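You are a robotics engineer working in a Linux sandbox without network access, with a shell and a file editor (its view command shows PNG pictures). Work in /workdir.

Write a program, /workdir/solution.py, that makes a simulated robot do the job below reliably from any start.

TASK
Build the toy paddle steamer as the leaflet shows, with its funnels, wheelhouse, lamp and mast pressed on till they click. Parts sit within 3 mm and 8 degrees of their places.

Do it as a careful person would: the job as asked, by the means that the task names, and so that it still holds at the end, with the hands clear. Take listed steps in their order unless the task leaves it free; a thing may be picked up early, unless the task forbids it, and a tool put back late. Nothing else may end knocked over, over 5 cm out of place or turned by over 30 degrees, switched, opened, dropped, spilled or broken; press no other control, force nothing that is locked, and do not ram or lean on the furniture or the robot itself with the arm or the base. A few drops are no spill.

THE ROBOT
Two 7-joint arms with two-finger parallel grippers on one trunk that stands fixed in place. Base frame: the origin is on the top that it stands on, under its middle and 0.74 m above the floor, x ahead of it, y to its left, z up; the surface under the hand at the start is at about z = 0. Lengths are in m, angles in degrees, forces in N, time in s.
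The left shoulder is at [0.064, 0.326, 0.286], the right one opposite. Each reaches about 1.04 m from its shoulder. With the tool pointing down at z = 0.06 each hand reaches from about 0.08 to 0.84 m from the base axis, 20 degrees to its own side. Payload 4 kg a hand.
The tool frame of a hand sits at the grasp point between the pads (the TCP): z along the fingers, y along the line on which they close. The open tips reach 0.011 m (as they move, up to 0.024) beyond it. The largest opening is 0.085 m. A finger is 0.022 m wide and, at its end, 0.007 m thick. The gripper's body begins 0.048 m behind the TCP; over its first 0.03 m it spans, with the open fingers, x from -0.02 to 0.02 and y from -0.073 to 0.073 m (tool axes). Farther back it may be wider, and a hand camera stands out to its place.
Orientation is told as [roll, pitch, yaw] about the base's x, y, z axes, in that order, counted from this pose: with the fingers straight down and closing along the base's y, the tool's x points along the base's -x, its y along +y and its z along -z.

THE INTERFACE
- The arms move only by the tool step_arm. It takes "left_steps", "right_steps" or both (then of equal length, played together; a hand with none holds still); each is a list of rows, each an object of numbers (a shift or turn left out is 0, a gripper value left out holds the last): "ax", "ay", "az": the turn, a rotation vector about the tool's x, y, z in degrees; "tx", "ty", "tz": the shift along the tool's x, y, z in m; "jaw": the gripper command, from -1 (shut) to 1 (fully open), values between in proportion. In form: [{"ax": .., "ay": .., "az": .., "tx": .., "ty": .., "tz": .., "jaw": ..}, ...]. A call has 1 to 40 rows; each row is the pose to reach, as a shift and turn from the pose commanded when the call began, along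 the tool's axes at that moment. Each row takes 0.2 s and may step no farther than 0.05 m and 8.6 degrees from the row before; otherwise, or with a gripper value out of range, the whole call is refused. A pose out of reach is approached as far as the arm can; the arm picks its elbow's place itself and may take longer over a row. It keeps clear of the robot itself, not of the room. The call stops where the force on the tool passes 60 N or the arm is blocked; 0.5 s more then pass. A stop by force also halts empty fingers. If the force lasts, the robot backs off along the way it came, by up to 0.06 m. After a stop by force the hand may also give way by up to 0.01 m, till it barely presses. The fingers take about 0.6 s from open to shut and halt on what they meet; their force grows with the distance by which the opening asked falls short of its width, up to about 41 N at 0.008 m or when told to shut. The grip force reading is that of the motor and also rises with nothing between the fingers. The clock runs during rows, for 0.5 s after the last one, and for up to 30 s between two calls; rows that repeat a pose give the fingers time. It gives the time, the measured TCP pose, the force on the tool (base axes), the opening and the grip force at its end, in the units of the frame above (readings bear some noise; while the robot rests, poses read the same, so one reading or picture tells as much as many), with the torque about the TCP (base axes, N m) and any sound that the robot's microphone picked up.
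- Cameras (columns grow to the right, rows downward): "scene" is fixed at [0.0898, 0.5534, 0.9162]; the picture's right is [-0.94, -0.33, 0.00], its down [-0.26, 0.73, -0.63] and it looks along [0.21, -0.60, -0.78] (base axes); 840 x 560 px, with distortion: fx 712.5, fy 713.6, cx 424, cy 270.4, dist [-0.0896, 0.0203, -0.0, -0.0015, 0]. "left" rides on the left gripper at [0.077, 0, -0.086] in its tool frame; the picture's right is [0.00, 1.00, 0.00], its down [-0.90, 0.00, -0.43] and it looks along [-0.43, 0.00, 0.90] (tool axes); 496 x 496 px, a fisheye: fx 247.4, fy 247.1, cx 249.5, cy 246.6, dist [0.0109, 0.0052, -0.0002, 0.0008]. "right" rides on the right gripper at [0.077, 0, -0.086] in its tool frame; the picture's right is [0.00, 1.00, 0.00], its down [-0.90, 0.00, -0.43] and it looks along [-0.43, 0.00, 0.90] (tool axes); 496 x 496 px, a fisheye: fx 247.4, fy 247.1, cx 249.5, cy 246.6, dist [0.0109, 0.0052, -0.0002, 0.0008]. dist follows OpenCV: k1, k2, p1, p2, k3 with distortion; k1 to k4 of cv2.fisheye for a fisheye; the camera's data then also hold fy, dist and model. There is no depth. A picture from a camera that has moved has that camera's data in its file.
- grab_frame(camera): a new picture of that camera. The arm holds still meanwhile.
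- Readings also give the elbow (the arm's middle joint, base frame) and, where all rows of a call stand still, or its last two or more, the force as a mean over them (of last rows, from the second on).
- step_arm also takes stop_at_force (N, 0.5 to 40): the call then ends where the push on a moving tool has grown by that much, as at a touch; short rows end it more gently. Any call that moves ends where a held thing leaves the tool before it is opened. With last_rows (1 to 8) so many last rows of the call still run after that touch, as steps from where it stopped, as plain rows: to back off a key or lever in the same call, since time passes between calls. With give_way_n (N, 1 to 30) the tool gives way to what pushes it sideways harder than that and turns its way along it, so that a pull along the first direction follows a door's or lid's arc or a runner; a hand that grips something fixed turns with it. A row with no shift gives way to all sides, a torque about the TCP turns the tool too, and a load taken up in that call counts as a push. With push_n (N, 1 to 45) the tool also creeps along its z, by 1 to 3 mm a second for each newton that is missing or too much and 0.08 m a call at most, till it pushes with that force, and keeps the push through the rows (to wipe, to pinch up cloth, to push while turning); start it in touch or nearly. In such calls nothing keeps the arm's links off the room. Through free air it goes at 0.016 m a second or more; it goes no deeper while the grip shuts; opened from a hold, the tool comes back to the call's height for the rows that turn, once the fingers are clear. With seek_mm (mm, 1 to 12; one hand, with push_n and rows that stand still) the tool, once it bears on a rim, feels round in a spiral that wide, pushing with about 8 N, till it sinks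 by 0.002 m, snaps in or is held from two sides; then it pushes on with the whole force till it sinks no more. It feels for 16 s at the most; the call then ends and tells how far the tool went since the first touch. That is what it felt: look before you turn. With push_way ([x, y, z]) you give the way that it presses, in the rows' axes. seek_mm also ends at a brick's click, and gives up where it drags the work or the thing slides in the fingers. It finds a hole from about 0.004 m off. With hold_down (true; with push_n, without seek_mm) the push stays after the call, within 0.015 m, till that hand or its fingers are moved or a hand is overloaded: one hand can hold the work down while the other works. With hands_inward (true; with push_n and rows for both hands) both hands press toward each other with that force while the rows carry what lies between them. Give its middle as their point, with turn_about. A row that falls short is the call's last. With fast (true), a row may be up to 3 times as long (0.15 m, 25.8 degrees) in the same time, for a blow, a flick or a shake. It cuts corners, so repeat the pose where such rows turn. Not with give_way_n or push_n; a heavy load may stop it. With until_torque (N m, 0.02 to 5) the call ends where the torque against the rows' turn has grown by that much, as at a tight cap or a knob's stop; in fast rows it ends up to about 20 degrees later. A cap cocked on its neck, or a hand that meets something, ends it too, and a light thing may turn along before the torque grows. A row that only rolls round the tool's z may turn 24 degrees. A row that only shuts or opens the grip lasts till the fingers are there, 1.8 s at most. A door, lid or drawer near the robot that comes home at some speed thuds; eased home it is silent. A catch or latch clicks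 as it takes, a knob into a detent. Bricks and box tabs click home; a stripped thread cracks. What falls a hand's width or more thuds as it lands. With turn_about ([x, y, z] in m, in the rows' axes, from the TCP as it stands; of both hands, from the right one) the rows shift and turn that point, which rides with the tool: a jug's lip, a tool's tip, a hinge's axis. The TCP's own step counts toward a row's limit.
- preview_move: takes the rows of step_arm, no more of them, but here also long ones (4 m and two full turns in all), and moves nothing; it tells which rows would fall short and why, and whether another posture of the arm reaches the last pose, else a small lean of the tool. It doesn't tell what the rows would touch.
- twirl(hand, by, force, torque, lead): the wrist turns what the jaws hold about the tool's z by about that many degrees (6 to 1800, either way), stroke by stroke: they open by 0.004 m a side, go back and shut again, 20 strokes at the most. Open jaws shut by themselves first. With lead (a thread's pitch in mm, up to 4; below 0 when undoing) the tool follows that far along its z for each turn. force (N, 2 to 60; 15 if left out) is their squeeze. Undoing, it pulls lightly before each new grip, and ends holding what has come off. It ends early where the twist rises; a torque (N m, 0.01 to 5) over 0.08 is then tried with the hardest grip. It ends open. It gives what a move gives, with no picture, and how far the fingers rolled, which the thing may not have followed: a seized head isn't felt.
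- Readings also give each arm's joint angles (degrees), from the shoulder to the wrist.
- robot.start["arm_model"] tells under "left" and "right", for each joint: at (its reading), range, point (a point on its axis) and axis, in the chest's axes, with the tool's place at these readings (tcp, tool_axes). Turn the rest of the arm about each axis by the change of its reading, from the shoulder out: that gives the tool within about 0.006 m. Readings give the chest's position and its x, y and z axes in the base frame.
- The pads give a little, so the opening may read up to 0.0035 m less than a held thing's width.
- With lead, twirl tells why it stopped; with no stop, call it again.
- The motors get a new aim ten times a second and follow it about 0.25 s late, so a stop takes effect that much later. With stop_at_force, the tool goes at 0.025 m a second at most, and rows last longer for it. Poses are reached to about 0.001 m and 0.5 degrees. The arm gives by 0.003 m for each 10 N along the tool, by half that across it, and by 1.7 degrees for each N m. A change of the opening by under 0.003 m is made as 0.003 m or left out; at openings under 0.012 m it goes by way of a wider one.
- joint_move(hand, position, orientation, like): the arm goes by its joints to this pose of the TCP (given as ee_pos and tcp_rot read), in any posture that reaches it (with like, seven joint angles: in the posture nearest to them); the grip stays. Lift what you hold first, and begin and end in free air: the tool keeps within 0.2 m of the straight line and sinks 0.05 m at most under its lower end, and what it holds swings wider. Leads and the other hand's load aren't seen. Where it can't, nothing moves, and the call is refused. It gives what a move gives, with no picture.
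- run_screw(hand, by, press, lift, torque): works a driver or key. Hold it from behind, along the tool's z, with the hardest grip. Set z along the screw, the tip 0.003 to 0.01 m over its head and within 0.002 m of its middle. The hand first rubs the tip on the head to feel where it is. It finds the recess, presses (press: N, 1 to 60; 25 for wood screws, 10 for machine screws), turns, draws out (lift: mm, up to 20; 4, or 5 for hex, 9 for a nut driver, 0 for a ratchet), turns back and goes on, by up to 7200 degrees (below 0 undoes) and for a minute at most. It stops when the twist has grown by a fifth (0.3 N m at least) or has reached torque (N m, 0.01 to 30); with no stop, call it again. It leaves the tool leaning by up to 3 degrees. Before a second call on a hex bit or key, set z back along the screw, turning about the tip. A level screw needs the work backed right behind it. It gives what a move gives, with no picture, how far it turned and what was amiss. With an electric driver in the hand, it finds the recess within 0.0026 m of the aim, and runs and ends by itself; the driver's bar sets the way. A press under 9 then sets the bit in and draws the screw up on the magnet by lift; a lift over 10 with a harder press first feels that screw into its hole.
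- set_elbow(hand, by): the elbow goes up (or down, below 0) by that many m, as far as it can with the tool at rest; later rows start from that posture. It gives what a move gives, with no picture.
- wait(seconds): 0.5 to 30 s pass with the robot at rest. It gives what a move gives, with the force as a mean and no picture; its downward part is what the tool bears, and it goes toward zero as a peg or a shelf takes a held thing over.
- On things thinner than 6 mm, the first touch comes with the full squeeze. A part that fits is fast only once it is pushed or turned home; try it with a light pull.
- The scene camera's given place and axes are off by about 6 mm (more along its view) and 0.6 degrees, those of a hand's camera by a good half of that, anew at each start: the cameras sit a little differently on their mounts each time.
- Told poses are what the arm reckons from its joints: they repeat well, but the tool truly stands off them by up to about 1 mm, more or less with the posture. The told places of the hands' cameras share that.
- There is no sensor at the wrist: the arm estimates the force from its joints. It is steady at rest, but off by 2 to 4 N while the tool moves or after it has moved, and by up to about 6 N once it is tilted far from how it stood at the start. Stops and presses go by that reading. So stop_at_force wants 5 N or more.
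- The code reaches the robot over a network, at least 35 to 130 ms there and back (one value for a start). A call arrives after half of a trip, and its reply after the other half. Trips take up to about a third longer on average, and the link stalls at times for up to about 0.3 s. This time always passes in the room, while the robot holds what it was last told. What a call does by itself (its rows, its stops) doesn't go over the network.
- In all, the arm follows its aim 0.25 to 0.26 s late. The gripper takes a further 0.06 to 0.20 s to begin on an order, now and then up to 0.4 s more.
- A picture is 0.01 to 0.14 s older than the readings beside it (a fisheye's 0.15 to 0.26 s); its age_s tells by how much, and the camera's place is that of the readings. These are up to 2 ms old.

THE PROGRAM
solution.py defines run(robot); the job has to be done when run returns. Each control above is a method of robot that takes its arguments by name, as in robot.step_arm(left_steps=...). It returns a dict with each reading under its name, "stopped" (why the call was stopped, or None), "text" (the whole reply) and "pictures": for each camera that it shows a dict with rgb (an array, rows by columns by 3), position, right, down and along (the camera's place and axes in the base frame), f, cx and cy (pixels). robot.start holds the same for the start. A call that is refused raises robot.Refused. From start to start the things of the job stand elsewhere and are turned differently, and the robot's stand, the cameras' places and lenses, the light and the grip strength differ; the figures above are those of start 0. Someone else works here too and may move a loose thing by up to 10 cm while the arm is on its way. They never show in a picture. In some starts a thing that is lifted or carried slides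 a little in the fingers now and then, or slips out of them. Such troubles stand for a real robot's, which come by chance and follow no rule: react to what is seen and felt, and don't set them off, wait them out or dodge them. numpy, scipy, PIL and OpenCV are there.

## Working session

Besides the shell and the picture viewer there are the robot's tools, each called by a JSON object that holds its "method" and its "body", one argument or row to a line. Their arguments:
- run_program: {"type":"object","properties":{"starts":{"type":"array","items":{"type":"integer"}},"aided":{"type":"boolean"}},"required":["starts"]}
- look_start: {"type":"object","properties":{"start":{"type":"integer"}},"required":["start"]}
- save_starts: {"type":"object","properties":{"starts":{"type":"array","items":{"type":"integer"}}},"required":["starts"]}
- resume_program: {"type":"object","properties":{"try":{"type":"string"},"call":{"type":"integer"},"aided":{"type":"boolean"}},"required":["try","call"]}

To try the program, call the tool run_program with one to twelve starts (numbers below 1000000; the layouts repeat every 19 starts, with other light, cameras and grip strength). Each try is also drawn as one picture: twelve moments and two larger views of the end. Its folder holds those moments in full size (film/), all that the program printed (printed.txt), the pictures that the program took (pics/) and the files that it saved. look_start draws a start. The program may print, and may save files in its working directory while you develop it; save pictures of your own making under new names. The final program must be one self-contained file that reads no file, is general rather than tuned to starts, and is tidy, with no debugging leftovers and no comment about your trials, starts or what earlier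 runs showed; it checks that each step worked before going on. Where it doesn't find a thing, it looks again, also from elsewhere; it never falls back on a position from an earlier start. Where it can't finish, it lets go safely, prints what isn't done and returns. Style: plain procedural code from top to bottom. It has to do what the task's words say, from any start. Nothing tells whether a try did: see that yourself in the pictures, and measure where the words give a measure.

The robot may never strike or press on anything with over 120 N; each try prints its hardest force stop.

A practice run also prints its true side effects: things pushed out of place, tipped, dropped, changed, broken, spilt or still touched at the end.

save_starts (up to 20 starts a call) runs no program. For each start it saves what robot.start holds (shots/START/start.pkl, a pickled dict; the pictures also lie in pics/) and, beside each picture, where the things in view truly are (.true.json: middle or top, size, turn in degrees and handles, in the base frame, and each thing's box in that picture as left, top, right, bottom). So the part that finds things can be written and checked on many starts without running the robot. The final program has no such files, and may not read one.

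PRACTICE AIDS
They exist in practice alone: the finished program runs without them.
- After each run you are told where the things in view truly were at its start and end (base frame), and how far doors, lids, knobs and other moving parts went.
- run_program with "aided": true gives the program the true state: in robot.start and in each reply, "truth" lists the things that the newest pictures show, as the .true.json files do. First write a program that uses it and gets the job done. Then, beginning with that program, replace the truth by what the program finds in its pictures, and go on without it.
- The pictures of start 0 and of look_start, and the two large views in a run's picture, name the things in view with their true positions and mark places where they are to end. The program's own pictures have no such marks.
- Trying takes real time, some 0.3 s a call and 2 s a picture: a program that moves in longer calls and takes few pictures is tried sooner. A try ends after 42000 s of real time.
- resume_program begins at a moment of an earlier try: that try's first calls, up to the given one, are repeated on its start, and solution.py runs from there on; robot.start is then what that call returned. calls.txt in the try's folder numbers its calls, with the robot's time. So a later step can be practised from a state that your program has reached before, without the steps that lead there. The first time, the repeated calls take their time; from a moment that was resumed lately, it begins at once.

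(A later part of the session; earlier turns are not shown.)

```bash
cd /workdir; cat src/40_robot* src/50_cameras* src/55_fitting* src/58_maps*
```

```text
# ---------------------------------------------------------------- the robot's body

SIDE = {"left": 1, "right": -1}
OTHER = {"left": "right", "right": "left"}
UPPER_ARM, FOREARM, WRIST, FOLDED = 0.4208, 0.3143, 0.3095, 0.29
OPEN = 0.085
RELEASE = 2.5 * MM
BETWEEN_ARMS = 22 * MM
ASIDE, FAR_OUT = 24, 60


def tip_reach(opening):
    """How far the finger tips reach beyond the TCP."""
    return np.sqrt(0.0575 ** 2 - (0.037 - (OPEN - opening) / 2) ** 2) - 0.033


@lru_cache(maxsize=200)
def hand_boxes(opening):
    """The hand as boxes in the tool frame: low corners and high corners. The pads come first."""
    y, tip = opening / 2 / MM, tip_reach(opening) / MM
    outer = max(y + 32, 64)
    finger = [(-11, y, tip - 38, 11, y + 7.5, tip), (-11, y + 6, tip - 40, 11, y + 13.5, tip - 7),
              (-14, y + 3, tip - 56, 14, y + 32, tip - 41),
              (-19.5, min(y, 8 + y / 2), -62, 19.5, y + 15, tip - 38),
              (-14, y + 10, -62, 14, max(y + 32, 50), tip - 54), (-20, 0, -95, 20, outer, -50)]
    boxes = [(x0, min(s * y0, s * y1), z0, x1, max(s * y0, s * y1), z1)
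             for x0, y0, z0, x1, y1, z1 in finger for s in (1, -1)]
    boxes += [(-18, -25, -90, 18, 25, -48), (-30, -38, -100, 30, 38, -85), (-39, -39, -145, 39, 39, -98),
              (-58, -20, -125, -30, 20, -86), (62, -17, -115, 99, 17, -80), (35, -10, -125, 70, 10, -100),
              (30, -47, -178, 76, 47, -138), (-44, -44, -260, 44, 44, -145)]
    boxes = np.array(boxes) * MM
    return boxes[:, :3], boxes[:, 3:]


@lru_cache(maxsize=200)
def hand_points(opening, spacing):
    """Points that fill the hand's boxes, their corners included."""
    return np.vstack([np.stack(np.meshgrid(*(np.linspace(a, b, int((b - a) / spacing) + 2)
                                             for a, b in zip(low, high))), -1).reshape(-1, 3)
                      for low, high in zip(*hand_boxes(opening))])


def shoulder_of(hand):
    return np.array([0.06, 0.33 * SIDE[hand], 0.2857])


def posture(hand, pose, swivel=0.0):
    """Joint angles, elbow and wrist for a tool pose, with the elbow swung aside by swivel degrees."""
    shoulder = shoulder_of(hand)
    wrist = pose[:3, 3] - WRIST * pose[:3, 2]
    line = wrist - shoulder
    span = length(line)
    bend = np.arccos(np.clip((span ** 2 - UPPER_ARM ** 2 - FOREARM ** 2) / (2 * UPPER_ARM * FOREARM), -1, 1))
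    lean = np.arccos(line[2] / span) - np.arctan2(FOREARM * np.sin(bend), UPPER_ARM + FOREARM * np.cos(bend))
    upper = turn(line, swivel) @ turn(Z, heading(line)) @ turn(Y, np.degrees(lean))
    rest = (upper @ turn(Y, np.degrees(bend))).T @ pose @ np.diag([-1, -1, 1, 1])
    first, last = euler_zyz(upper), euler_zyz(rest)
    if abs(first[2]) > 90:
        first = wrap(first * [1, -1, 1] + [180, 0, 180])
    side = SIDE[hand]
    joints = np.r_[first * [-side, 1, side], np.degrees(bend), last * [side, 1, side]]
    return joints, shoulder + UPPER_ARM * upper[:3, 2], wrist


def euler_zyz(m):
    return np.degrees([np.arctan2(m[1, 2], m[0, 2]), np.arccos(np.clip(m[2, 2], -1, 1)),
                       np.arctan2(m[2, 1], -m[2, 0])])


def polar_of(hand, pose, last_joint):
    """A pose as its arm sees it: bearing, distance, height, lean (two numbers) and spin."""
    line = pose[:3, 3] - shoulder_of(hand)
    local = turn(Z, -heading(line)) @ pose
    lean = unit(np.cross(-Z, local[:3, 2])) * angle(-Z, local[:3, 2])
    spin = heading((turn(lean, -length(lean)) @ local)[:3, 0])
    near = -SIDE[hand] * last_joint
    return np.array([heading(line), length(line[:2]), pose[2, 3], *lean[:2], near + wrap(spin - near)])


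def from_polar(hand, polar):
    bearing, distance, height, lean_x, lean_y, spin = polar
    return (shift(shoulder_of(hand) * [1, 1, 0]) @ turn(Z, bearing) @ shift(distance, 0, height)
            @ turn([lean_x, lean_y, 0], np.hypot(lean_x, lean_y)) @ turn(Z, spin + 180) @ DOWN)


# ---------------------------------------------------------------- the hands' cameras

def tool_pose(reading, hand):
    pose = shift(reading[hand + "_ee_pos"])
    pose[:3, :3] = Rotation.from_euler("xyz", reading[hand + "_tcp_rot"], degrees=True).as_matrix()
    return pose @ DOWN


def pose_of(cell, hand):
    return tool_pose(cell["reading"], hand)


def view_of(picture, hand, reading):
    """A hand's picture, with where its camera and both hands were."""
    return {"hand": hand, "rgb": cv2.GaussianBlur(np.asarray(picture["rgb"], np.float32), (0, 0), 0.6),
            "told": frame(picture["right"], picture["down"], picture["along"], picture["position"]),
            "focus": np.array([picture["f"], picture["fy"]]), "centre": np.array([picture["cx"], picture["cy"]]),
            "bend": np.r_[np.array(picture["dist"])[::-1], 1], "maps": {},
            "hands": {h: (tool_pose(reading, h), reading[h + "_gripper_width"]) for h in HANDS}}


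def camera_of(cell, view):
    return view["told"] @ cell["mounts"][view["hand"]]


def project(view, camera, points):
    local = (points - camera[:3, 3]) @ camera[:3, :3]
    aside = length(local[..., :2]) + 1e-12
    off_axis = np.arctan2(aside, local[..., 2])
    scale = off_axis * np.polyval(view["bend"], off_axis ** 2) / aside
    return local[..., :2] * scale[..., None] * view["focus"] + view["centre"]


def sample(image, pixels, method=cv2.INTER_LINEAR):
    grid = np.asarray(pixels, np.float32).reshape(len(pixels), -1, 2)
    return cv2.remap(image, grid, None, method).reshape(pixels.shape[:-1] + image.shape[2:])


def behind_planes(planes, points, eye):
    """Which points a convex piece hides from the eye."""
    near, far = points @ planes[:, :3].T + planes[:, 3], planes[:, :3] @ eye + planes[:, 3]
    cut = near / (near - far + 1e-15)
    return np.where(near > far, cut, 0).max(1).clip(0) < np.where(near <= far, cut, 1).min(1).clip(None, 1)


def grazing(rays, line, radius):
    """Which rays from an eye pass through a ball at the end of a line from it."""
    return np.flatnonzero(line @ line - (rays @ line).clip(0) ** 2 < radius ** 2)


def behind_thing(thing, points, eye, margin):
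    back = inverse(thing["pose"])
    points, eye = apply(back, points), apply(back, eye)
    rays = unit(points - eye)
    hidden = np.zeros(len(points), bool)
    for piece in shape_of(thing["kind"])["solids"]:
        close = grazing(rays, piece["middle"] - eye, piece["radius"] + 2 * MM + margin)
        if len(close):
            hidden[close] |= behind_planes(piece["planes"] - [0, 0, 0, margin], points[close], eye)
    return hidden


def behind_hand(pose, opening, points, eye, own):
    """Which points a hand hides. From its own camera, only the fingers and the palm are in the way."""
    low, high = (corners.T[:, :13 if own else None, None] for corners in hand_boxes(opening))
    points, eye = (apply(inverse(pose), np.atleast_2d(given)).T[:, None] for given in (points, eye))
    first, second = ((bound - points) / (eye - points + 1e-15) for bound in (low - 0.7 * MM, high + 0.7 * MM))
    enter, leave = np.minimum(first, second).max(0), np.maximum(first, second).min(0)
    return (enter.clip(0) < leave.clip(None, 1)).any(0)


def centre_of(thing):
    return apply(thing["pose"], shape_of(thing["kind"])["middle"])


def in_sight(view, camera, points, things):
    """Which points lie in the picture, hidden neither by the hands nor by the things."""
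    pixels, eye = project(view, camera, points) - view["centre"], camera[:3, 3]
    seen, rays = (length(pixels) < 252) & (abs(pixels).max(1) < 240), unit(points - eye)
    for hand, (pose, opening) in view["hands"].items():
        if len(grazing(rays, apply(pose, -0.12 * Z) - eye, 0.16)):
            seen[seen] = ~behind_hand(pose, opening, points[seen], eye, hand == view["hand"])
    for thing in things:
        margin = thing.get("halo", -0.3 * MM)
        close = grazing(rays, centre_of(thing) - eye, shape_of(thing["kind"])["radius"] + margin)
        if len(close):
            seen[close] &= ~behind_thing(thing, points[close], eye, margin)
    return seen


def facing_edges(shape, eye):
    """The edge samples that would show from an eye (in the part's frame) if nothing hid them."""
    rays = unit(eye - shape["points"])
    a, b = np.sum(rays * shape["face_a"], 1), np.sum(rays * shape["face_b"], 1)
    crease = shape["sharp"] & (np.minimum(a, b) > 0.2)
    return np.flatnonzero(np.where(shape["printed"], a > 0.25, (a * b < 0) | crease))


def draw_edges(view, camera, shape, pose, chosen):
    """Edge samples in a picture: points, pixels, outward normals, and the pixels of edge each stands for."""
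    points = apply(pose, shape["points"][chosen])
    outward = shape["face_b"][chosen] + shape["face_a"][chosen] * ~shape["printed"][chosen, None]
    steps = np.array([0 * outward, shape["tangents"][chosen], outward]) @ pose[:3, :3].T
    pixels, along, out = project(view, camera, points + 1e-4 * steps)
    normals = unit((along - pixels)[:, ::-1] * [1, -1])
    normals *= np.where(np.sum(normals * (out - pixels), 1) < 0, -1, 1)[:, None]
    return points, pixels, normals, np.minimum(length(along - pixels) * 1e4 * shape["sizes"][chosen], 4)


# ---------------------------------------------------------------- fitting shapes to edges

TONES = np.array([[0.4, 0.4, 0.4], [1.0, -1.0, 0.0], [0.6, 0.6, -1.2]], np.float32)


def find_edges(view, pixels, normals, reach):
    """How far along each normal the likeliest edge lies (pixels), and how clear it is (0 to 1)."""
    steps = np.arange(-reach - 1, reach + 1.01, 0.25)
    line = sample(view["rgb"], pixels[:, None] + normals[:, None] * steps[:, None], cv2.INTER_CUBIC)
    slope, steps = length((line[:, 8:] - line[:, :-8]) @ TONES.T), steps[5:-5]
    peaks = slope[:, 1:-1] * (slope[:, 1:-1] >= np.maximum(slope[:, 2:], slope[:, :-2]))
    best = np.argmax(np.sqrt(peaks) * np.exp(-(steps / reach) ** 2), 1)
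    return steps[best], np.clip((peaks[np.arange(len(best)), best] - 7) / 25, 0, 1)


def freedom(things, pose, shifts, turns):
    """How far things may move together in a fit: mm along and degrees about the axes of a pose."""
    return {"things": things, "frame": pose,
            "spread": np.r_[np.ones(3) * shifts * MM, np.ones(3) * np.radians(turns)]}


def motion(pose, twist):
    return pose @ nudge(twist, np.zeros(3)) @ inverse(pose)


def among(thing, things):
    return any(thing is other for other in things)


def fit(cell, views, freedoms, reaches=(5, 3, 2, 2), calibrate=False):
    """Move things (and, a little, the cameras) till their edges lie on those in the pictures."""
    things = list({id(thing): thing for free in freedoms for thing in free["things"]}.values())
    blockers = things + [other for other in cell["things"] if not among(other, things)]
    first = len(freedoms)
    freedoms = freedoms + [freedom([], camera_of(cell, view), cell["slack"], cell["slack"] / 8) for view in views]
    freedoms += [freedom([], np.eye(4), 4 * calibrate, 0.5 * calibrate) for _ in HANDS]
    spreads = np.array([free["spread"] for free in freedoms])
    state = np.zeros(spreads.shape)
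    began = [thing["pose"] for thing in things]
    movers = [[i for i in range(first) if among(thing, freedoms[i]["things"])] for thing in things]
    for reach in reaches:
        slopes, misses, weights = [np.zeros((1, state.size))], [[0]], [[0]]
        for thing in things:
            thing["shown"] = thing["matched"] = 0
        for k, view in enumerate(views):
            own = [first + k, first + len(views) + HANDS.index(view["hand"])]
            camera = view["camera"] = camera_of(cell, view) @ nudge((state * spreads)[own].sum(0), np.zeros(3))
            for thing, moved_by in zip(things, movers):
                shape = shape_of(thing["kind"])
                chosen = facing_edges(shape, apply(inverse(thing["pose"]), camera[:3, 3]))
                chosen = chosen[in_sight(view, camera, apply(thing["pose"], shape["points"][chosen]), blockers)]
                if len(chosen) < 4:
                    continue
                points, pixels, normals, sizes = draw_edges(view, camera, shape, thing["pose"], chosen)
                miss, clear = find_edges(view, pixels, normals, reach)
                pull = np.sum((project(view, camera, points + 1e-4 * np.eye(3)[:, None]) - pixels) * normals, 2).T
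                slope = np.zeros((len(chosen), *state.shape))
                for i in moved_by + own:
                    pose, sign = (camera, -1e4) if i in own else (freedoms[i]["frame"], 1e4)
                    twists = np.hstack([pull @ pose[:3, :3], np.cross(points - pose[:3, 3], pull) @ pose[:3, :3]])
                    slope[:, i] = sign * twists * spreads[i]
                slopes.append(slope.reshape(len(chosen), -1))
                misses.append(miss + slopes[-1] @ state.ravel())
                weights.append(clear * sizes / (1 + clear @ sizes / 150))
                thing["shown"] += sizes.sum()
                thing["matched"] += sizes @ (clear * (abs(miss) < 1))
        slopes, misses, weights = np.vstack(slopes), np.concatenate(misses), np.concatenate(weights)
        for scale in (0.6, 0.35, 0.25):
            robust = weights / (1 + ((misses - slopes @ state.ravel()) / (scale * reach)) ** 2) * (2 / reach) ** 2
            doubt = np.linalg.inv(slopes.T * robust @ slopes + np.eye(state.size))
            state = (doubt @ (slopes.T @ (robust * misses))).reshape(state.shape)
        for thing, pose, moved_by in zip(things, began, movers):
            for i in reversed(moved_by):
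                pose = motion(freedoms[i]["frame"], state[i] * spreads[i]) @ pose
            thing["pose"] = pose
    for hand, twist in zip(HANDS, (state * spreads)[-2:]):
        cell["mounts"][hand] = cell["mounts"][hand] @ nudge(twist, np.zeros(3))


# ---------------------------------------------------------------- the table as a map

MAP_CORNER, MAP_STEP, MAP_SIZE = np.array([-0.2, -0.7]), 2 * MM, (560, 700)
WORKSPACE = np.array([[0.0, -0.5], [0.72, 0.5]])


def cloud_of(things):
    clouds = [np.zeros((0, 3))]
    for thing in things:
        shape = shape_of(thing["kind"])
        clouds.append(apply(thing["pose"], shape["cloud"]))
        if "halo" in thing:
            clouds.append(apply(thing["pose"], shape["skin"] + 2 * thing["halo"] * shape["normals"]))
    return np.vstack(clouds)


def map_cells(points):
    cells = ((points[..., :2] - MAP_CORNER) / MAP_STEP).astype(int).clip(0, np.subtract(MAP_SIZE, 1))
    return cells[..., 0], cells[..., 1]


def height_map(things, margin):
    """How high anything rises within a margin of each spot."""
    heights, cloud = np.zeros(MAP_SIZE, np.float32), cloud_of(things)
    np.maximum.at(heights, map_cells(cloud), cloud[:, 2])
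    heights = cv2.morphologyEx(heights, cv2.MORPH_CLOSE, np.ones((5, 5)))
    return cv2.dilate(heights, cv2.getStructuringElement(cv2.MORPH_ELLIPSE, (2 * round(margin / MAP_STEP) + 1,) * 2))


def floor_under(cell, points, margin=0.0):
    """The height of the board or the table under each point, or that of the cell's relief if it has one."""
    if not cell["board"]:
        return np.zeros(points.shape[:-1])
    inside = abs(apply(inverse(cell["board"]["pose"]), points)[..., :2]) < np.multiply(BOARD[:2], MM) + margin
    heights = BOARD[2] * MM * (inside[..., 0] & inside[..., 1])
    return np.maximum(heights, cell["relief"][map_cells(points)]) if "relief" in cell else heights


def rest(cell, kind, pose):
    """A part let straight down, or lifted, till it just touches what is under it."""
    points = apply(pose, shape_of(kind)["cloud"])
    return shift(np.max(floor_under(cell, points) - points[:, 2]) * Z) @ pose


def settle(cell, kind, pose):
    """Where a part comes to rest from a pose, tipping over an edge if it has to."""
    shape = shape_of(kind)
    body = np.vstack([shape["corners"], shape["skin"][::1 + len(shape["skin"]) // 400]])
    centre = apply(pose, shape["skin"].mean(0))
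    tips = np.radians([size * turn(Z, a)[:3, 0] for size in (12, 5, 1.5) for a in range(0, 360, 30)] + [0 * Z])
    turns = Rotation.from_rotvec(-tips).as_matrix()
    for _ in range(12):
        points = (apply(pose, body) - centre) @ turns + centre
        lifts = (floor_under(cell, points) - points[..., 2]).max(1)
        best = np.argmin(lifts + 0.5 * MM * length(tips))
        pose, centre = nudge(np.r_[lifts[best] * Z, tips[best]], centre) @ pose, centre + lifts[best] * Z
        if not tips[best].any():
            break
    return pose
```

```bash
cd /workdir; cat src/60_finding*
```

```text
# ---------------------------------------------------------------- finding things

# Hue, its tolerance, and the ranges of saturation and of brightness (the grey board is 1).
PAINTS = {"red": (2, 8, 0.33, 2, 0.4, 9), "orange": (21, 6, 0.45, 2, 0.6, 9), "brown": (22, 8, 0.3, 2, 0, 1.2),
          "tan": (36, 3, 0.4, 0.7, 0.6, 9), "yellow": (47, 5, 0.55, 2, 0.5, 9), "green": (125, 35, 0.25, 2, 0.2, 9),
          "blue": (220, 12, 0.33, 2, 0.4, 9), "grey": (0, 180, 0, 0.08, 0.7, 1.3),
          "pale": (0, 180, 0, 0.3, 0.55, 9), "dark": (0, 180, 0, 0.35, 0, 0.9)}
ROUGHLY = {"white": "pale", "glazed": "pale", "black": "dark"}
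TABLE_BRIGHTNESS = 1.7
SCORE = itemgetter("score")


def within(values, low, high, softness):
    return np.clip(np.minimum(values - low, high - values) / softness + 1, 0, 1)


def paint_map(cell, view, paint):
    """How much each pixel looks like a paint, from 0 to 1. Black and white go by what lies behind them."""
    hue, tint, bright = cv2.split(cv2.cvtColor(view["rgb"] / cell["greys"][view["hand"]], cv2.COLOR_RGB2HSV))
    if paint == "glazed":
        return np.maximum(likeness(cell, view, "white"), cv2.dilate(likeness(cell, view, "blue"), None))
    if paint in PAINTS:
        middle, tolerance, *ranges = PAINTS[paint]
        return (within(wrap(hue - middle), -tolerance, tolerance, 3) * within(tint, *ranges[:2], 0.1)
                * within(bright, *ranges[2:], 0.2))
    pixels = project(view, camera_of(cell, view), apply(cell["board"]["pose"], shape_of("board")["points"]))
    on_board = cv2.fillConvexPoly(np.zeros_like(bright), cv2.convexHull(pixels.round().astype(np.int32)), 1)
    ratio = 100 * bright / cv2.blur(TABLE_BRIGHTNESS - (TABLE_BRIGHTNESS - 1) * cv2.erode(on_board, None), (3, 3))
    plain = np.where((tint < 0.25) & (ratio > 50), ratio, 100).clip(60, 140).astype(np.uint8)
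    near, wide = cv2.medianBlur(plain, 61), cv2.medianBlur(plain, 241).astype(np.float32)
    if paint == "black":
        return within(tint * bright, 0, 0.12, 0.08) * within(ratio / near, 0, 0.6, 0.25) * within(tint, 0, 0.3, 0.15)
    contrast = ratio / np.minimum(near, 1.15 * wide)
    return np.where(on_board > 0, within(tint, 0, 0.15, 0.05) * within(contrast, 1.2, 9, 0.12),
                    within(tint, 0, 0.07 + 0.05 * within(contrast, 0, 0.8, 0.1), 0.04) * within(bright, 1, 9, 0.2))


def likeness(cell, view, paint):
    """The paint map, of which each picture keeps the last."""
    if paint not in view["maps"]:
        view["maps"] = {paint: paint_map(cell, view, paint).astype(np.float32)}
    return view["maps"][paint]


@lru_cache(maxsize=None)
def attitudes(kind):
    """The ways a part can lie: the attitude, the yaw after which it repeats, and how unusual it is."""
    period = 1 if kind in ROUND else 180 if kind in TWO_ENDED else 360
    overturned = {"main deck": 0.15, "upper deck": 0.08, "funnel": 0.08, "lifeboat": 0.08}
    on_back = {"funnel": 0, "wheelhouse": 0, "lamp": 0, "barrel": 0, "funnel top": 0.08, "lifeboat": 0.08, "mast": 0.15}
    on_side = {"saloon": 0.08, "wheelhouse": 0.08, "flag": 0.08}
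    ways = ((np.eye(4), period, {kind: 0}), (turn(X, 180), period, overturned), (turn(X, 90), 360, on_side),
            (turn(Y, -90), 180 if kind in REVERSIBLE else 360, on_back))
    return [(attitude, repeat, handicaps[kind]) for attitude, repeat, handicaps in ways if kind in handicaps]


def grid_step(kind):
    return max(2.5 * MM, shape_of(kind)["radius"] / 20)


@lru_cache(maxsize=None)
def templates(kind):
    """For each attitude: the heights that show, its handicap, and a pose and a footprint for each yaw."""
    shape, step, found = shape_of(kind), grid_step(kind), []
    half = int(shape["radius"] / step) + 4
    for attitude, period, handicap in attitudes(kind):
        skin = apply(attitude, shape["skin"])
        size = np.ptp(skin, axis=0)
        heights = [np.average(skin[:, 2] - skin[:, 2].min(), weights=apply(attitude, shape["normals"])[:, 2].clip(0))]
        if size[2] > 1.2 * size.min():
            heights = size[2] * np.array([0.2, 0.5, 0.8])
        poses = [turn(Z, yaw) @ attitude @ shift(-shape["middle"])
                 for yaw in np.arange(0, period, round(80 * step / shape["radius"]))]
        footprints = []
        for pose in poses:
            inside = np.zeros((2 * half + 1, 2 * half + 1), np.float32)
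            for piece in shape["solids"]:
                if piece["paint"] == shape["paint"]:
                    corners = apply(pose, piece["corners"])[:, 1::-1] / step
                    corners -= 0.4 * unit(corners - corners.mean(0))
                    cv2.fillConvexPoly(inside, cv2.convexHull(((corners + half) * 16).astype(np.int32)), 1, 8, 4)
            rim = cv2.dilate(inside, np.ones((7, 7))) - cv2.dilate(inside, np.ones((3, 3)))
            footprints.append(inside / inside.sum() - 0.7 * rim / rim.sum())
        found.append((heights, handicap, poses, footprints))
    return found


def guesses(cell, views, kind, area):
    """The poses in an area at which a part's footprint matches its paint best."""
    xs, ys = (np.arange(low, high, grid_step(kind)) for low, high in area.T)
    ground = np.stack(np.meshgrid(xs, ys, [0.0], indexing="ij"), -1)[:, :, 0]
    ground[..., 2] = floor_under(cell, ground)
    coarse, sights = ground[1::3, 1::3] + 12 * MM * Z, []
    for view in views:
        camera = camera_of(cell, view)
        seen = in_sight(view, camera, coarse.reshape(-1, 3), cell["things"]).reshape(coarse.shape[:2])
        weight = cv2.resize(seen * (0.3 / length(coarse - camera[:3, 3])) ** 2, (len(ys), len(xs)))
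        sights.append((view, camera, weight, likeness(cell, view, shape_of(kind)["paint"])))
    total = sum(weight for _, _, weight, _ in sights) + 0.3
    found, near = [], max(4, int(0.6 * shape_of(kind)["radius"] / grid_step(kind)))
    for heights, handicap, poses, footprints in templates(kind):
        plan = sum(weight * sample(image, project(view, camera, ground + height * Z))
                   for view, camera, weight, image in sights for height in heights) / total / len(heights)
        scores = np.array([cv2.filter2D(plan.astype(np.float32), -1, footprint, borderType=cv2.BORDER_CONSTANT)
                           for footprint in footprints])
        best = scores.max()
        for _ in range(2 if handicap else 5):
            if scores.max() < max(0.08, 0.45 * best):
                break
            _, i, j = np.unravel_index(scores.argmax(), scores.shape)
            patch = np.s_[max(i - near, 0):i + near + 1, max(j - near, 0):j + near + 1]
            local, here = scores[(slice(None), *patch)].reshape(len(scores), -1), []
            for k in np.argsort(-local.max(1)):
                if local[k].max() > 0.65 * local.max() and all(gap(poses[k], other)[1] > 25 for other in here):
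                    spot = ground[patch].reshape(-1, 3)[local[k].argmax()]
                    here.append(shift(spot) @ poses[k])
            found += here[:20 if local.max() > 0.8 * best else 6]
            scores[(slice(None), *patch)] = 0
    return found


def evidence(cell, views, thing, paint, keenness):
    """How well a thing's edges show, how much of a paint lies in and round it, and how much of it is in sight."""
    shape, blockers = shape_of(thing["kind"]), [thing] + [t for t in cell["things"] if t is not thing]
    sums, exposed = np.array([0, 0, 0, 8.0]), 0
    for view in views:
        camera = view["camera"]
        eye = apply(inverse(thing["pose"]), camera[:3, 3])
        chosen = facing_edges(shape, eye)
        facing = np.sum(shape["normals"] * unit(eye - shape["skin"]), 1) * (shape["skin paints"] == shape["paint"])
        faces = np.flatnonzero(facing > 0.25)[::1 + len(facing) // 500]
        spots = apply(thing["pose"], np.vstack([shape["points"][chosen], shape["skin"][faces]]))
        edges_seen, faces_seen = np.split(in_sight(view, camera, spots, blockers), [len(chosen)])
        if edges_seen.sum() < 4 or not faces_seen.any():
            continue
        exposed = max(exposed, faces_seen.mean())
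        points, pixels, normals, sizes = draw_edges(view, camera, shape, thing["pose"], chosen[edges_seen])
        inner = behind_thing(thing, 2 * points - camera[:3, 3], camera[:3, 3], -0.3 * MM)
        miss, clear = find_edges(view, pixels, normals, 2)
        image, outline = likeness(cell, view, paint), sizes * ~inner
        inside = np.average(sample(image, project(view, camera, spots[len(chosen):][faces_seen])),
                            weights=facing[faces][faces_seen])
        sums += [sizes @ (np.minimum(keenness * clear, 1) * np.exp(-(miss / 0.9) ** 2) - 0.3 * inner),
                 outline.sum() * inside, outline @ sample(image, pixels + 2.5 * normals), outline.sum()]
    return *sums[:3] / sums[3], exposed


def presence(cell, views, thing):
    """How well the pictures bear out a thing where it is expected: about 0 for not at all, 1 for entirely."""
    paint = shape_of(thing["kind"])["paint"]
    edges, inside, _, exposed = evidence(cell, views, thing, ROUGHLY.get(paint, paint), 2.5)
    return edges * min(inside / 0.3, exposed / 0.15, 1)


def intrusion(cell, thing):
    """The share of a thing's surface, or of the layer just under it, that lies inside other things."""
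    shape = shape_of(thing["kind"])
    layers = np.array([shape["skin"], shape["skin"] - 3 * MM * shape["normals"]])
    skin = apply(thing["pose"], layers[:, ::1 + len(shape["skin"]) // 150])
    inside = np.zeros(skin.shape[:2], bool)
    for other in cell["things"]:
        reach = shape["radius"] + shape_of(other["kind"])["radius"]
        if other is not thing and length(centre_of(other) - centre_of(thing)) < reach:
            points = apply(inverse(other["pose"]), skin)
            for planes in (piece["planes"] for piece in shape_of(other["kind"])["solids"]):
                inside |= (points @ planes[:, :3].T + planes[:, 3]).max(2) < other.get("halo", 0) - 2 * MM
    return inside.mean(1).max()


def resemblance(cell, views, thing):
    """Like presence, but stricter, since it has to tell a part from all else on the table."""
    edges, inside, outside, exposed = evidence(cell, views, thing, shape_of(thing["kind"])["paint"], 1)
    return ((0.7 * edges + 0.5 * (min(inside, 0.75) - outside)) * min(inside / 0.35, exposed / 0.3, 1)
            * within(intrusion(cell, thing), 0, 0.12, 0.3))


def lean_of(thing):
    """By how many degrees a part is off lying flat."""
    upward = abs(thing["pose"][2, :3])
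    if thing["kind"] in ROUND + ("axle",):
        along = upward[1 if thing["kind"] == "axle" else 2]
        upward = [along, np.sqrt(abs(1 - along ** 2))]
    return np.degrees(np.arccos(min(max(upward), 1)))


def resting_freedom(cell, thing, slack):
    """A part that lies flat can only slide and spin; one that is propped on something can tip too."""
    corners = apply(thing["pose"], shape_of(thing["kind"])["corners"])
    flat = lean_of(thing) < 1.6 and abs(floor_under(cell, centre_of(thing)) - corners[:, 2].min()) < MM
    pivot = shift(centre_of(thing))
    return freedom([thing], pivot, (slack, slack, 0.02 if flat else 2), (0.01, 0.01, 12) if flat else (8, 8, 12))


def best_views(cell, views, thing, count=3):
    shape = shape_of(thing["kind"])
    points = apply(thing["pose"], shape["skin"][::len(shape["skin"]) // 20])
    others = [other for other in cell["things"] if other is not thing]
    cameras = [camera_of(cell, view) for view in views]
    worth = np.array([np.mean(in_sight(view, camera, points, others) / length(points - camera[:3, 3]))
                      for view, camera in zip(views, cameras)])
    return [views[i] for i in np.argsort(-worth)[:count] if worth[i] > 0.4 * worth.max()]


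def try_pose(cell, views, kind, pose):
    """Fit a part from a pose at which it may rest, and score the outcome."""
    thing = {"kind": kind, "pose": pose}
    thing["views"] = best_views(cell, views, thing)
    reaches = (10, 6, 4) if shape_of(kind)["radius"] > 0.05 else (5, 3)
    fit(cell, thing["views"], [resting_freedom(cell, thing, 4)], reaches)
    resting = rest(cell, kind, thing["pose"])
    if lean_of(thing) < 4 and gap(resting, thing["pose"])[0] < 4 * MM:
        thing["pose"] = resting
    fit(cell, thing["views"], [resting_freedom(cell, thing, 2)], (2.5, 2))
    thing["score"] = resemblance(cell, thing["views"], thing)
    return thing


@lru_cache(maxsize=None)
def upsides(kind):
    """The directions, in a part's frame, that can point up when it lies still, and how unusual each is."""
    ways = [(*(attitude @ same)[2, :3], odd) for attitude, _, odd in attitudes(kind) for same in symmetries(kind)]
    return np.array(ways)[:, :3], np.array(ways)[:, 3]


def oddness(cell, thing):
    """How much it speaks against a pose that the part lies in an unusual way, leans, floats or has sunk in."""
    ups, odd = upsides(thing["kind"])
    askew = np.degrees(np.arccos((ups @ thing["pose"][2, :3]).clip(-1, 1)))
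    afloat = gap(rest(cell, thing["kind"], thing["pose"]), thing["pose"])[0]
    return np.min(odd + 0.003 * (askew - 35).clip(0)) + 0.003 * lean_of(thing) + 25 * max(0, afloat - 1.5 * MM)


def variant(cell, thing, dice):
    """Another pose to try: the first guess jogged, or on uneven ground the fitted pose tipped or on another side."""
    kind, shape, luck = thing["kind"], shape_of(thing["kind"]), dice.random()
    twist = dice.normal(size=6) * [4 * MM, 4 * MM, 0, 0.14, 0.14, 0.16]
    outline = 1.25 * apply(thing["pose"], shape["cloud"]) - 0.25 * centre_of(thing)
    if luck < 0.5 or np.ptp(floor_under(cell, outline)) < MM:
        guess = nudge(twist * [1, 1, 0, 0, 0, 1], apply(thing["guess"], shape["middle"])) @ thing["guess"]
        return settle(cell, kind, guess), guess
    if luck < 0.75:
        return rest(cell, kind, nudge(twist, centre_of(thing)) @ thing["pose"]), thing["guess"]
    quarters = Rotation.create_group("O").as_rotvec()[dice.integers(24)]
    return rest(cell, kind, thing["pose"] @ nudge(np.r_[0 * Z, quarters], shape["solids"][0]["middle"])), thing["guess"]


def search(cell, views, kind, area=WORKSPACE):
    """The likeliest place of a part that is not among the known things, with its score."""
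    cell = dict(cell, things=[{"halo": MM, **thing} for thing in cell["things"]])
    rivals, dice = [], np.random.default_rng(0)

    def attempt(pose, guess):
        thing = dict(try_pose(cell, views, kind, pose), guess=guess)
        thing["score"] -= oddness(cell, thing)
        alike = [other for other in rivals if length(centre_of(other) - centre_of(thing)) < 10 * MM
                 and gap(nearest_twin(kind, other["pose"], thing["pose"]), thing["pose"])[1] < 20]
        rivals[:] = sorted([other for other in rivals if not among(other, alike)] + [max(alike + [thing], key=SCORE)],
                           key=SCORE, reverse=True)

    on_pegs = [cell["board"]["pose"] @ shift(x * MM, y * MM, 0) for x, y in BOARD_PEGS if kind == "mast"]
    for guess in guesses(cell, views, kind, area) + on_pegs:
        attempt(settle(cell, kind, guess), guess)
    for count in range(200):
        if not rivals or rivals[0]["score"] < 0.2 or count > max(30, 700 * (1.02 - rivals[0]["score"])):
            break
        close = [thing for thing in rivals[:16] if thing["score"] > 0.55 * rivals[0]["score"]]
        attempt(*variant(cell, close[int(dice.random() ** 2 * len(close))], dice))
    return rivals[0] if rivals else {"kind": kind, "score": 0}


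def balance_colours(cell, views):
    """Take each camera's grey from the dull middle tones under it, which are mostly the board's."""
    for hand in HANDS:
        colours = np.vstack([view["rgb"][80:290:3, 80:420:3].reshape(-1, 3) for view in views if view["hand"] == hand])
        grey = np.median(colours[colours.min(1) > 0.65 * colours.max(1)], 0)
        for _ in range(3):
            ratios = colours / grey
            grey = np.median(colours[(ratios.min(1) > 0.9 * ratios.max(1)) & (abs(ratios[:, 1] - 1) < 0.35)], 0)
        cell["greys"][hand] = grey


def find_board(cell, views):
    bare = dict(cell, board=None)
    guess = rest(bare, "board", guesses(bare, views, "board", WORKSPACE)[0])
    guess = guess @ turn(Z, 180 * (guess[0, 0] < 0))
    tries = [{"kind": "board", "pose": shift(x, y, 0) @ guess @ turn(Z, yaw)}
             for x, y, yaw in product((-0.015, 0, 0.015), (-0.02, 0, 0.02), (-1, 1))]
    for board in tries:
        fit(bare, views, [freedom([board], board["pose"], (15, 15, 0), (0, 0, 4))], (10, 7, 4, 2, 2))
    return max(tries, key=lambda board: board["matched"])


def find_leaflet(cell, views):
    """The leaflet is the stretch of paper white that leans back behind the board's far side."""
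    foot = cell["board"]["pose"] @ shift((BOARD[0] + 35) * MM, 0, 0)
    ys, shares = np.meshgrid(np.arange(-0.5, 0.5, 2 * MM), np.linspace(0.03, 0.4, 25))
    face = apply(foot, np.stack([0.142 * shares, ys, 0.27 * shares], -1))
    votes = 0
    for view in views:
        camera = camera_of(cell, view)
        seen = in_sight(view, camera, face.reshape(-1, 3), cell["things"]).reshape(ys.shape)
        votes += (seen * (sample(likeness(cell, view, "white"), project(view, camera, face)) - 0.4)).sum(0)
    leaflet = {"kind": "leaflet", "pose": foot @ shift(0, ys[0, np.convolve(votes, np.ones(209), "same").argmax()], 0)}
    fit(cell, views, [freedom([leaflet], leaflet["pose"], (3, 3, 0), (0, 0, 0.3))], (4, 3, 2))
    return dict(leaflet, halo=5 * MM)
```

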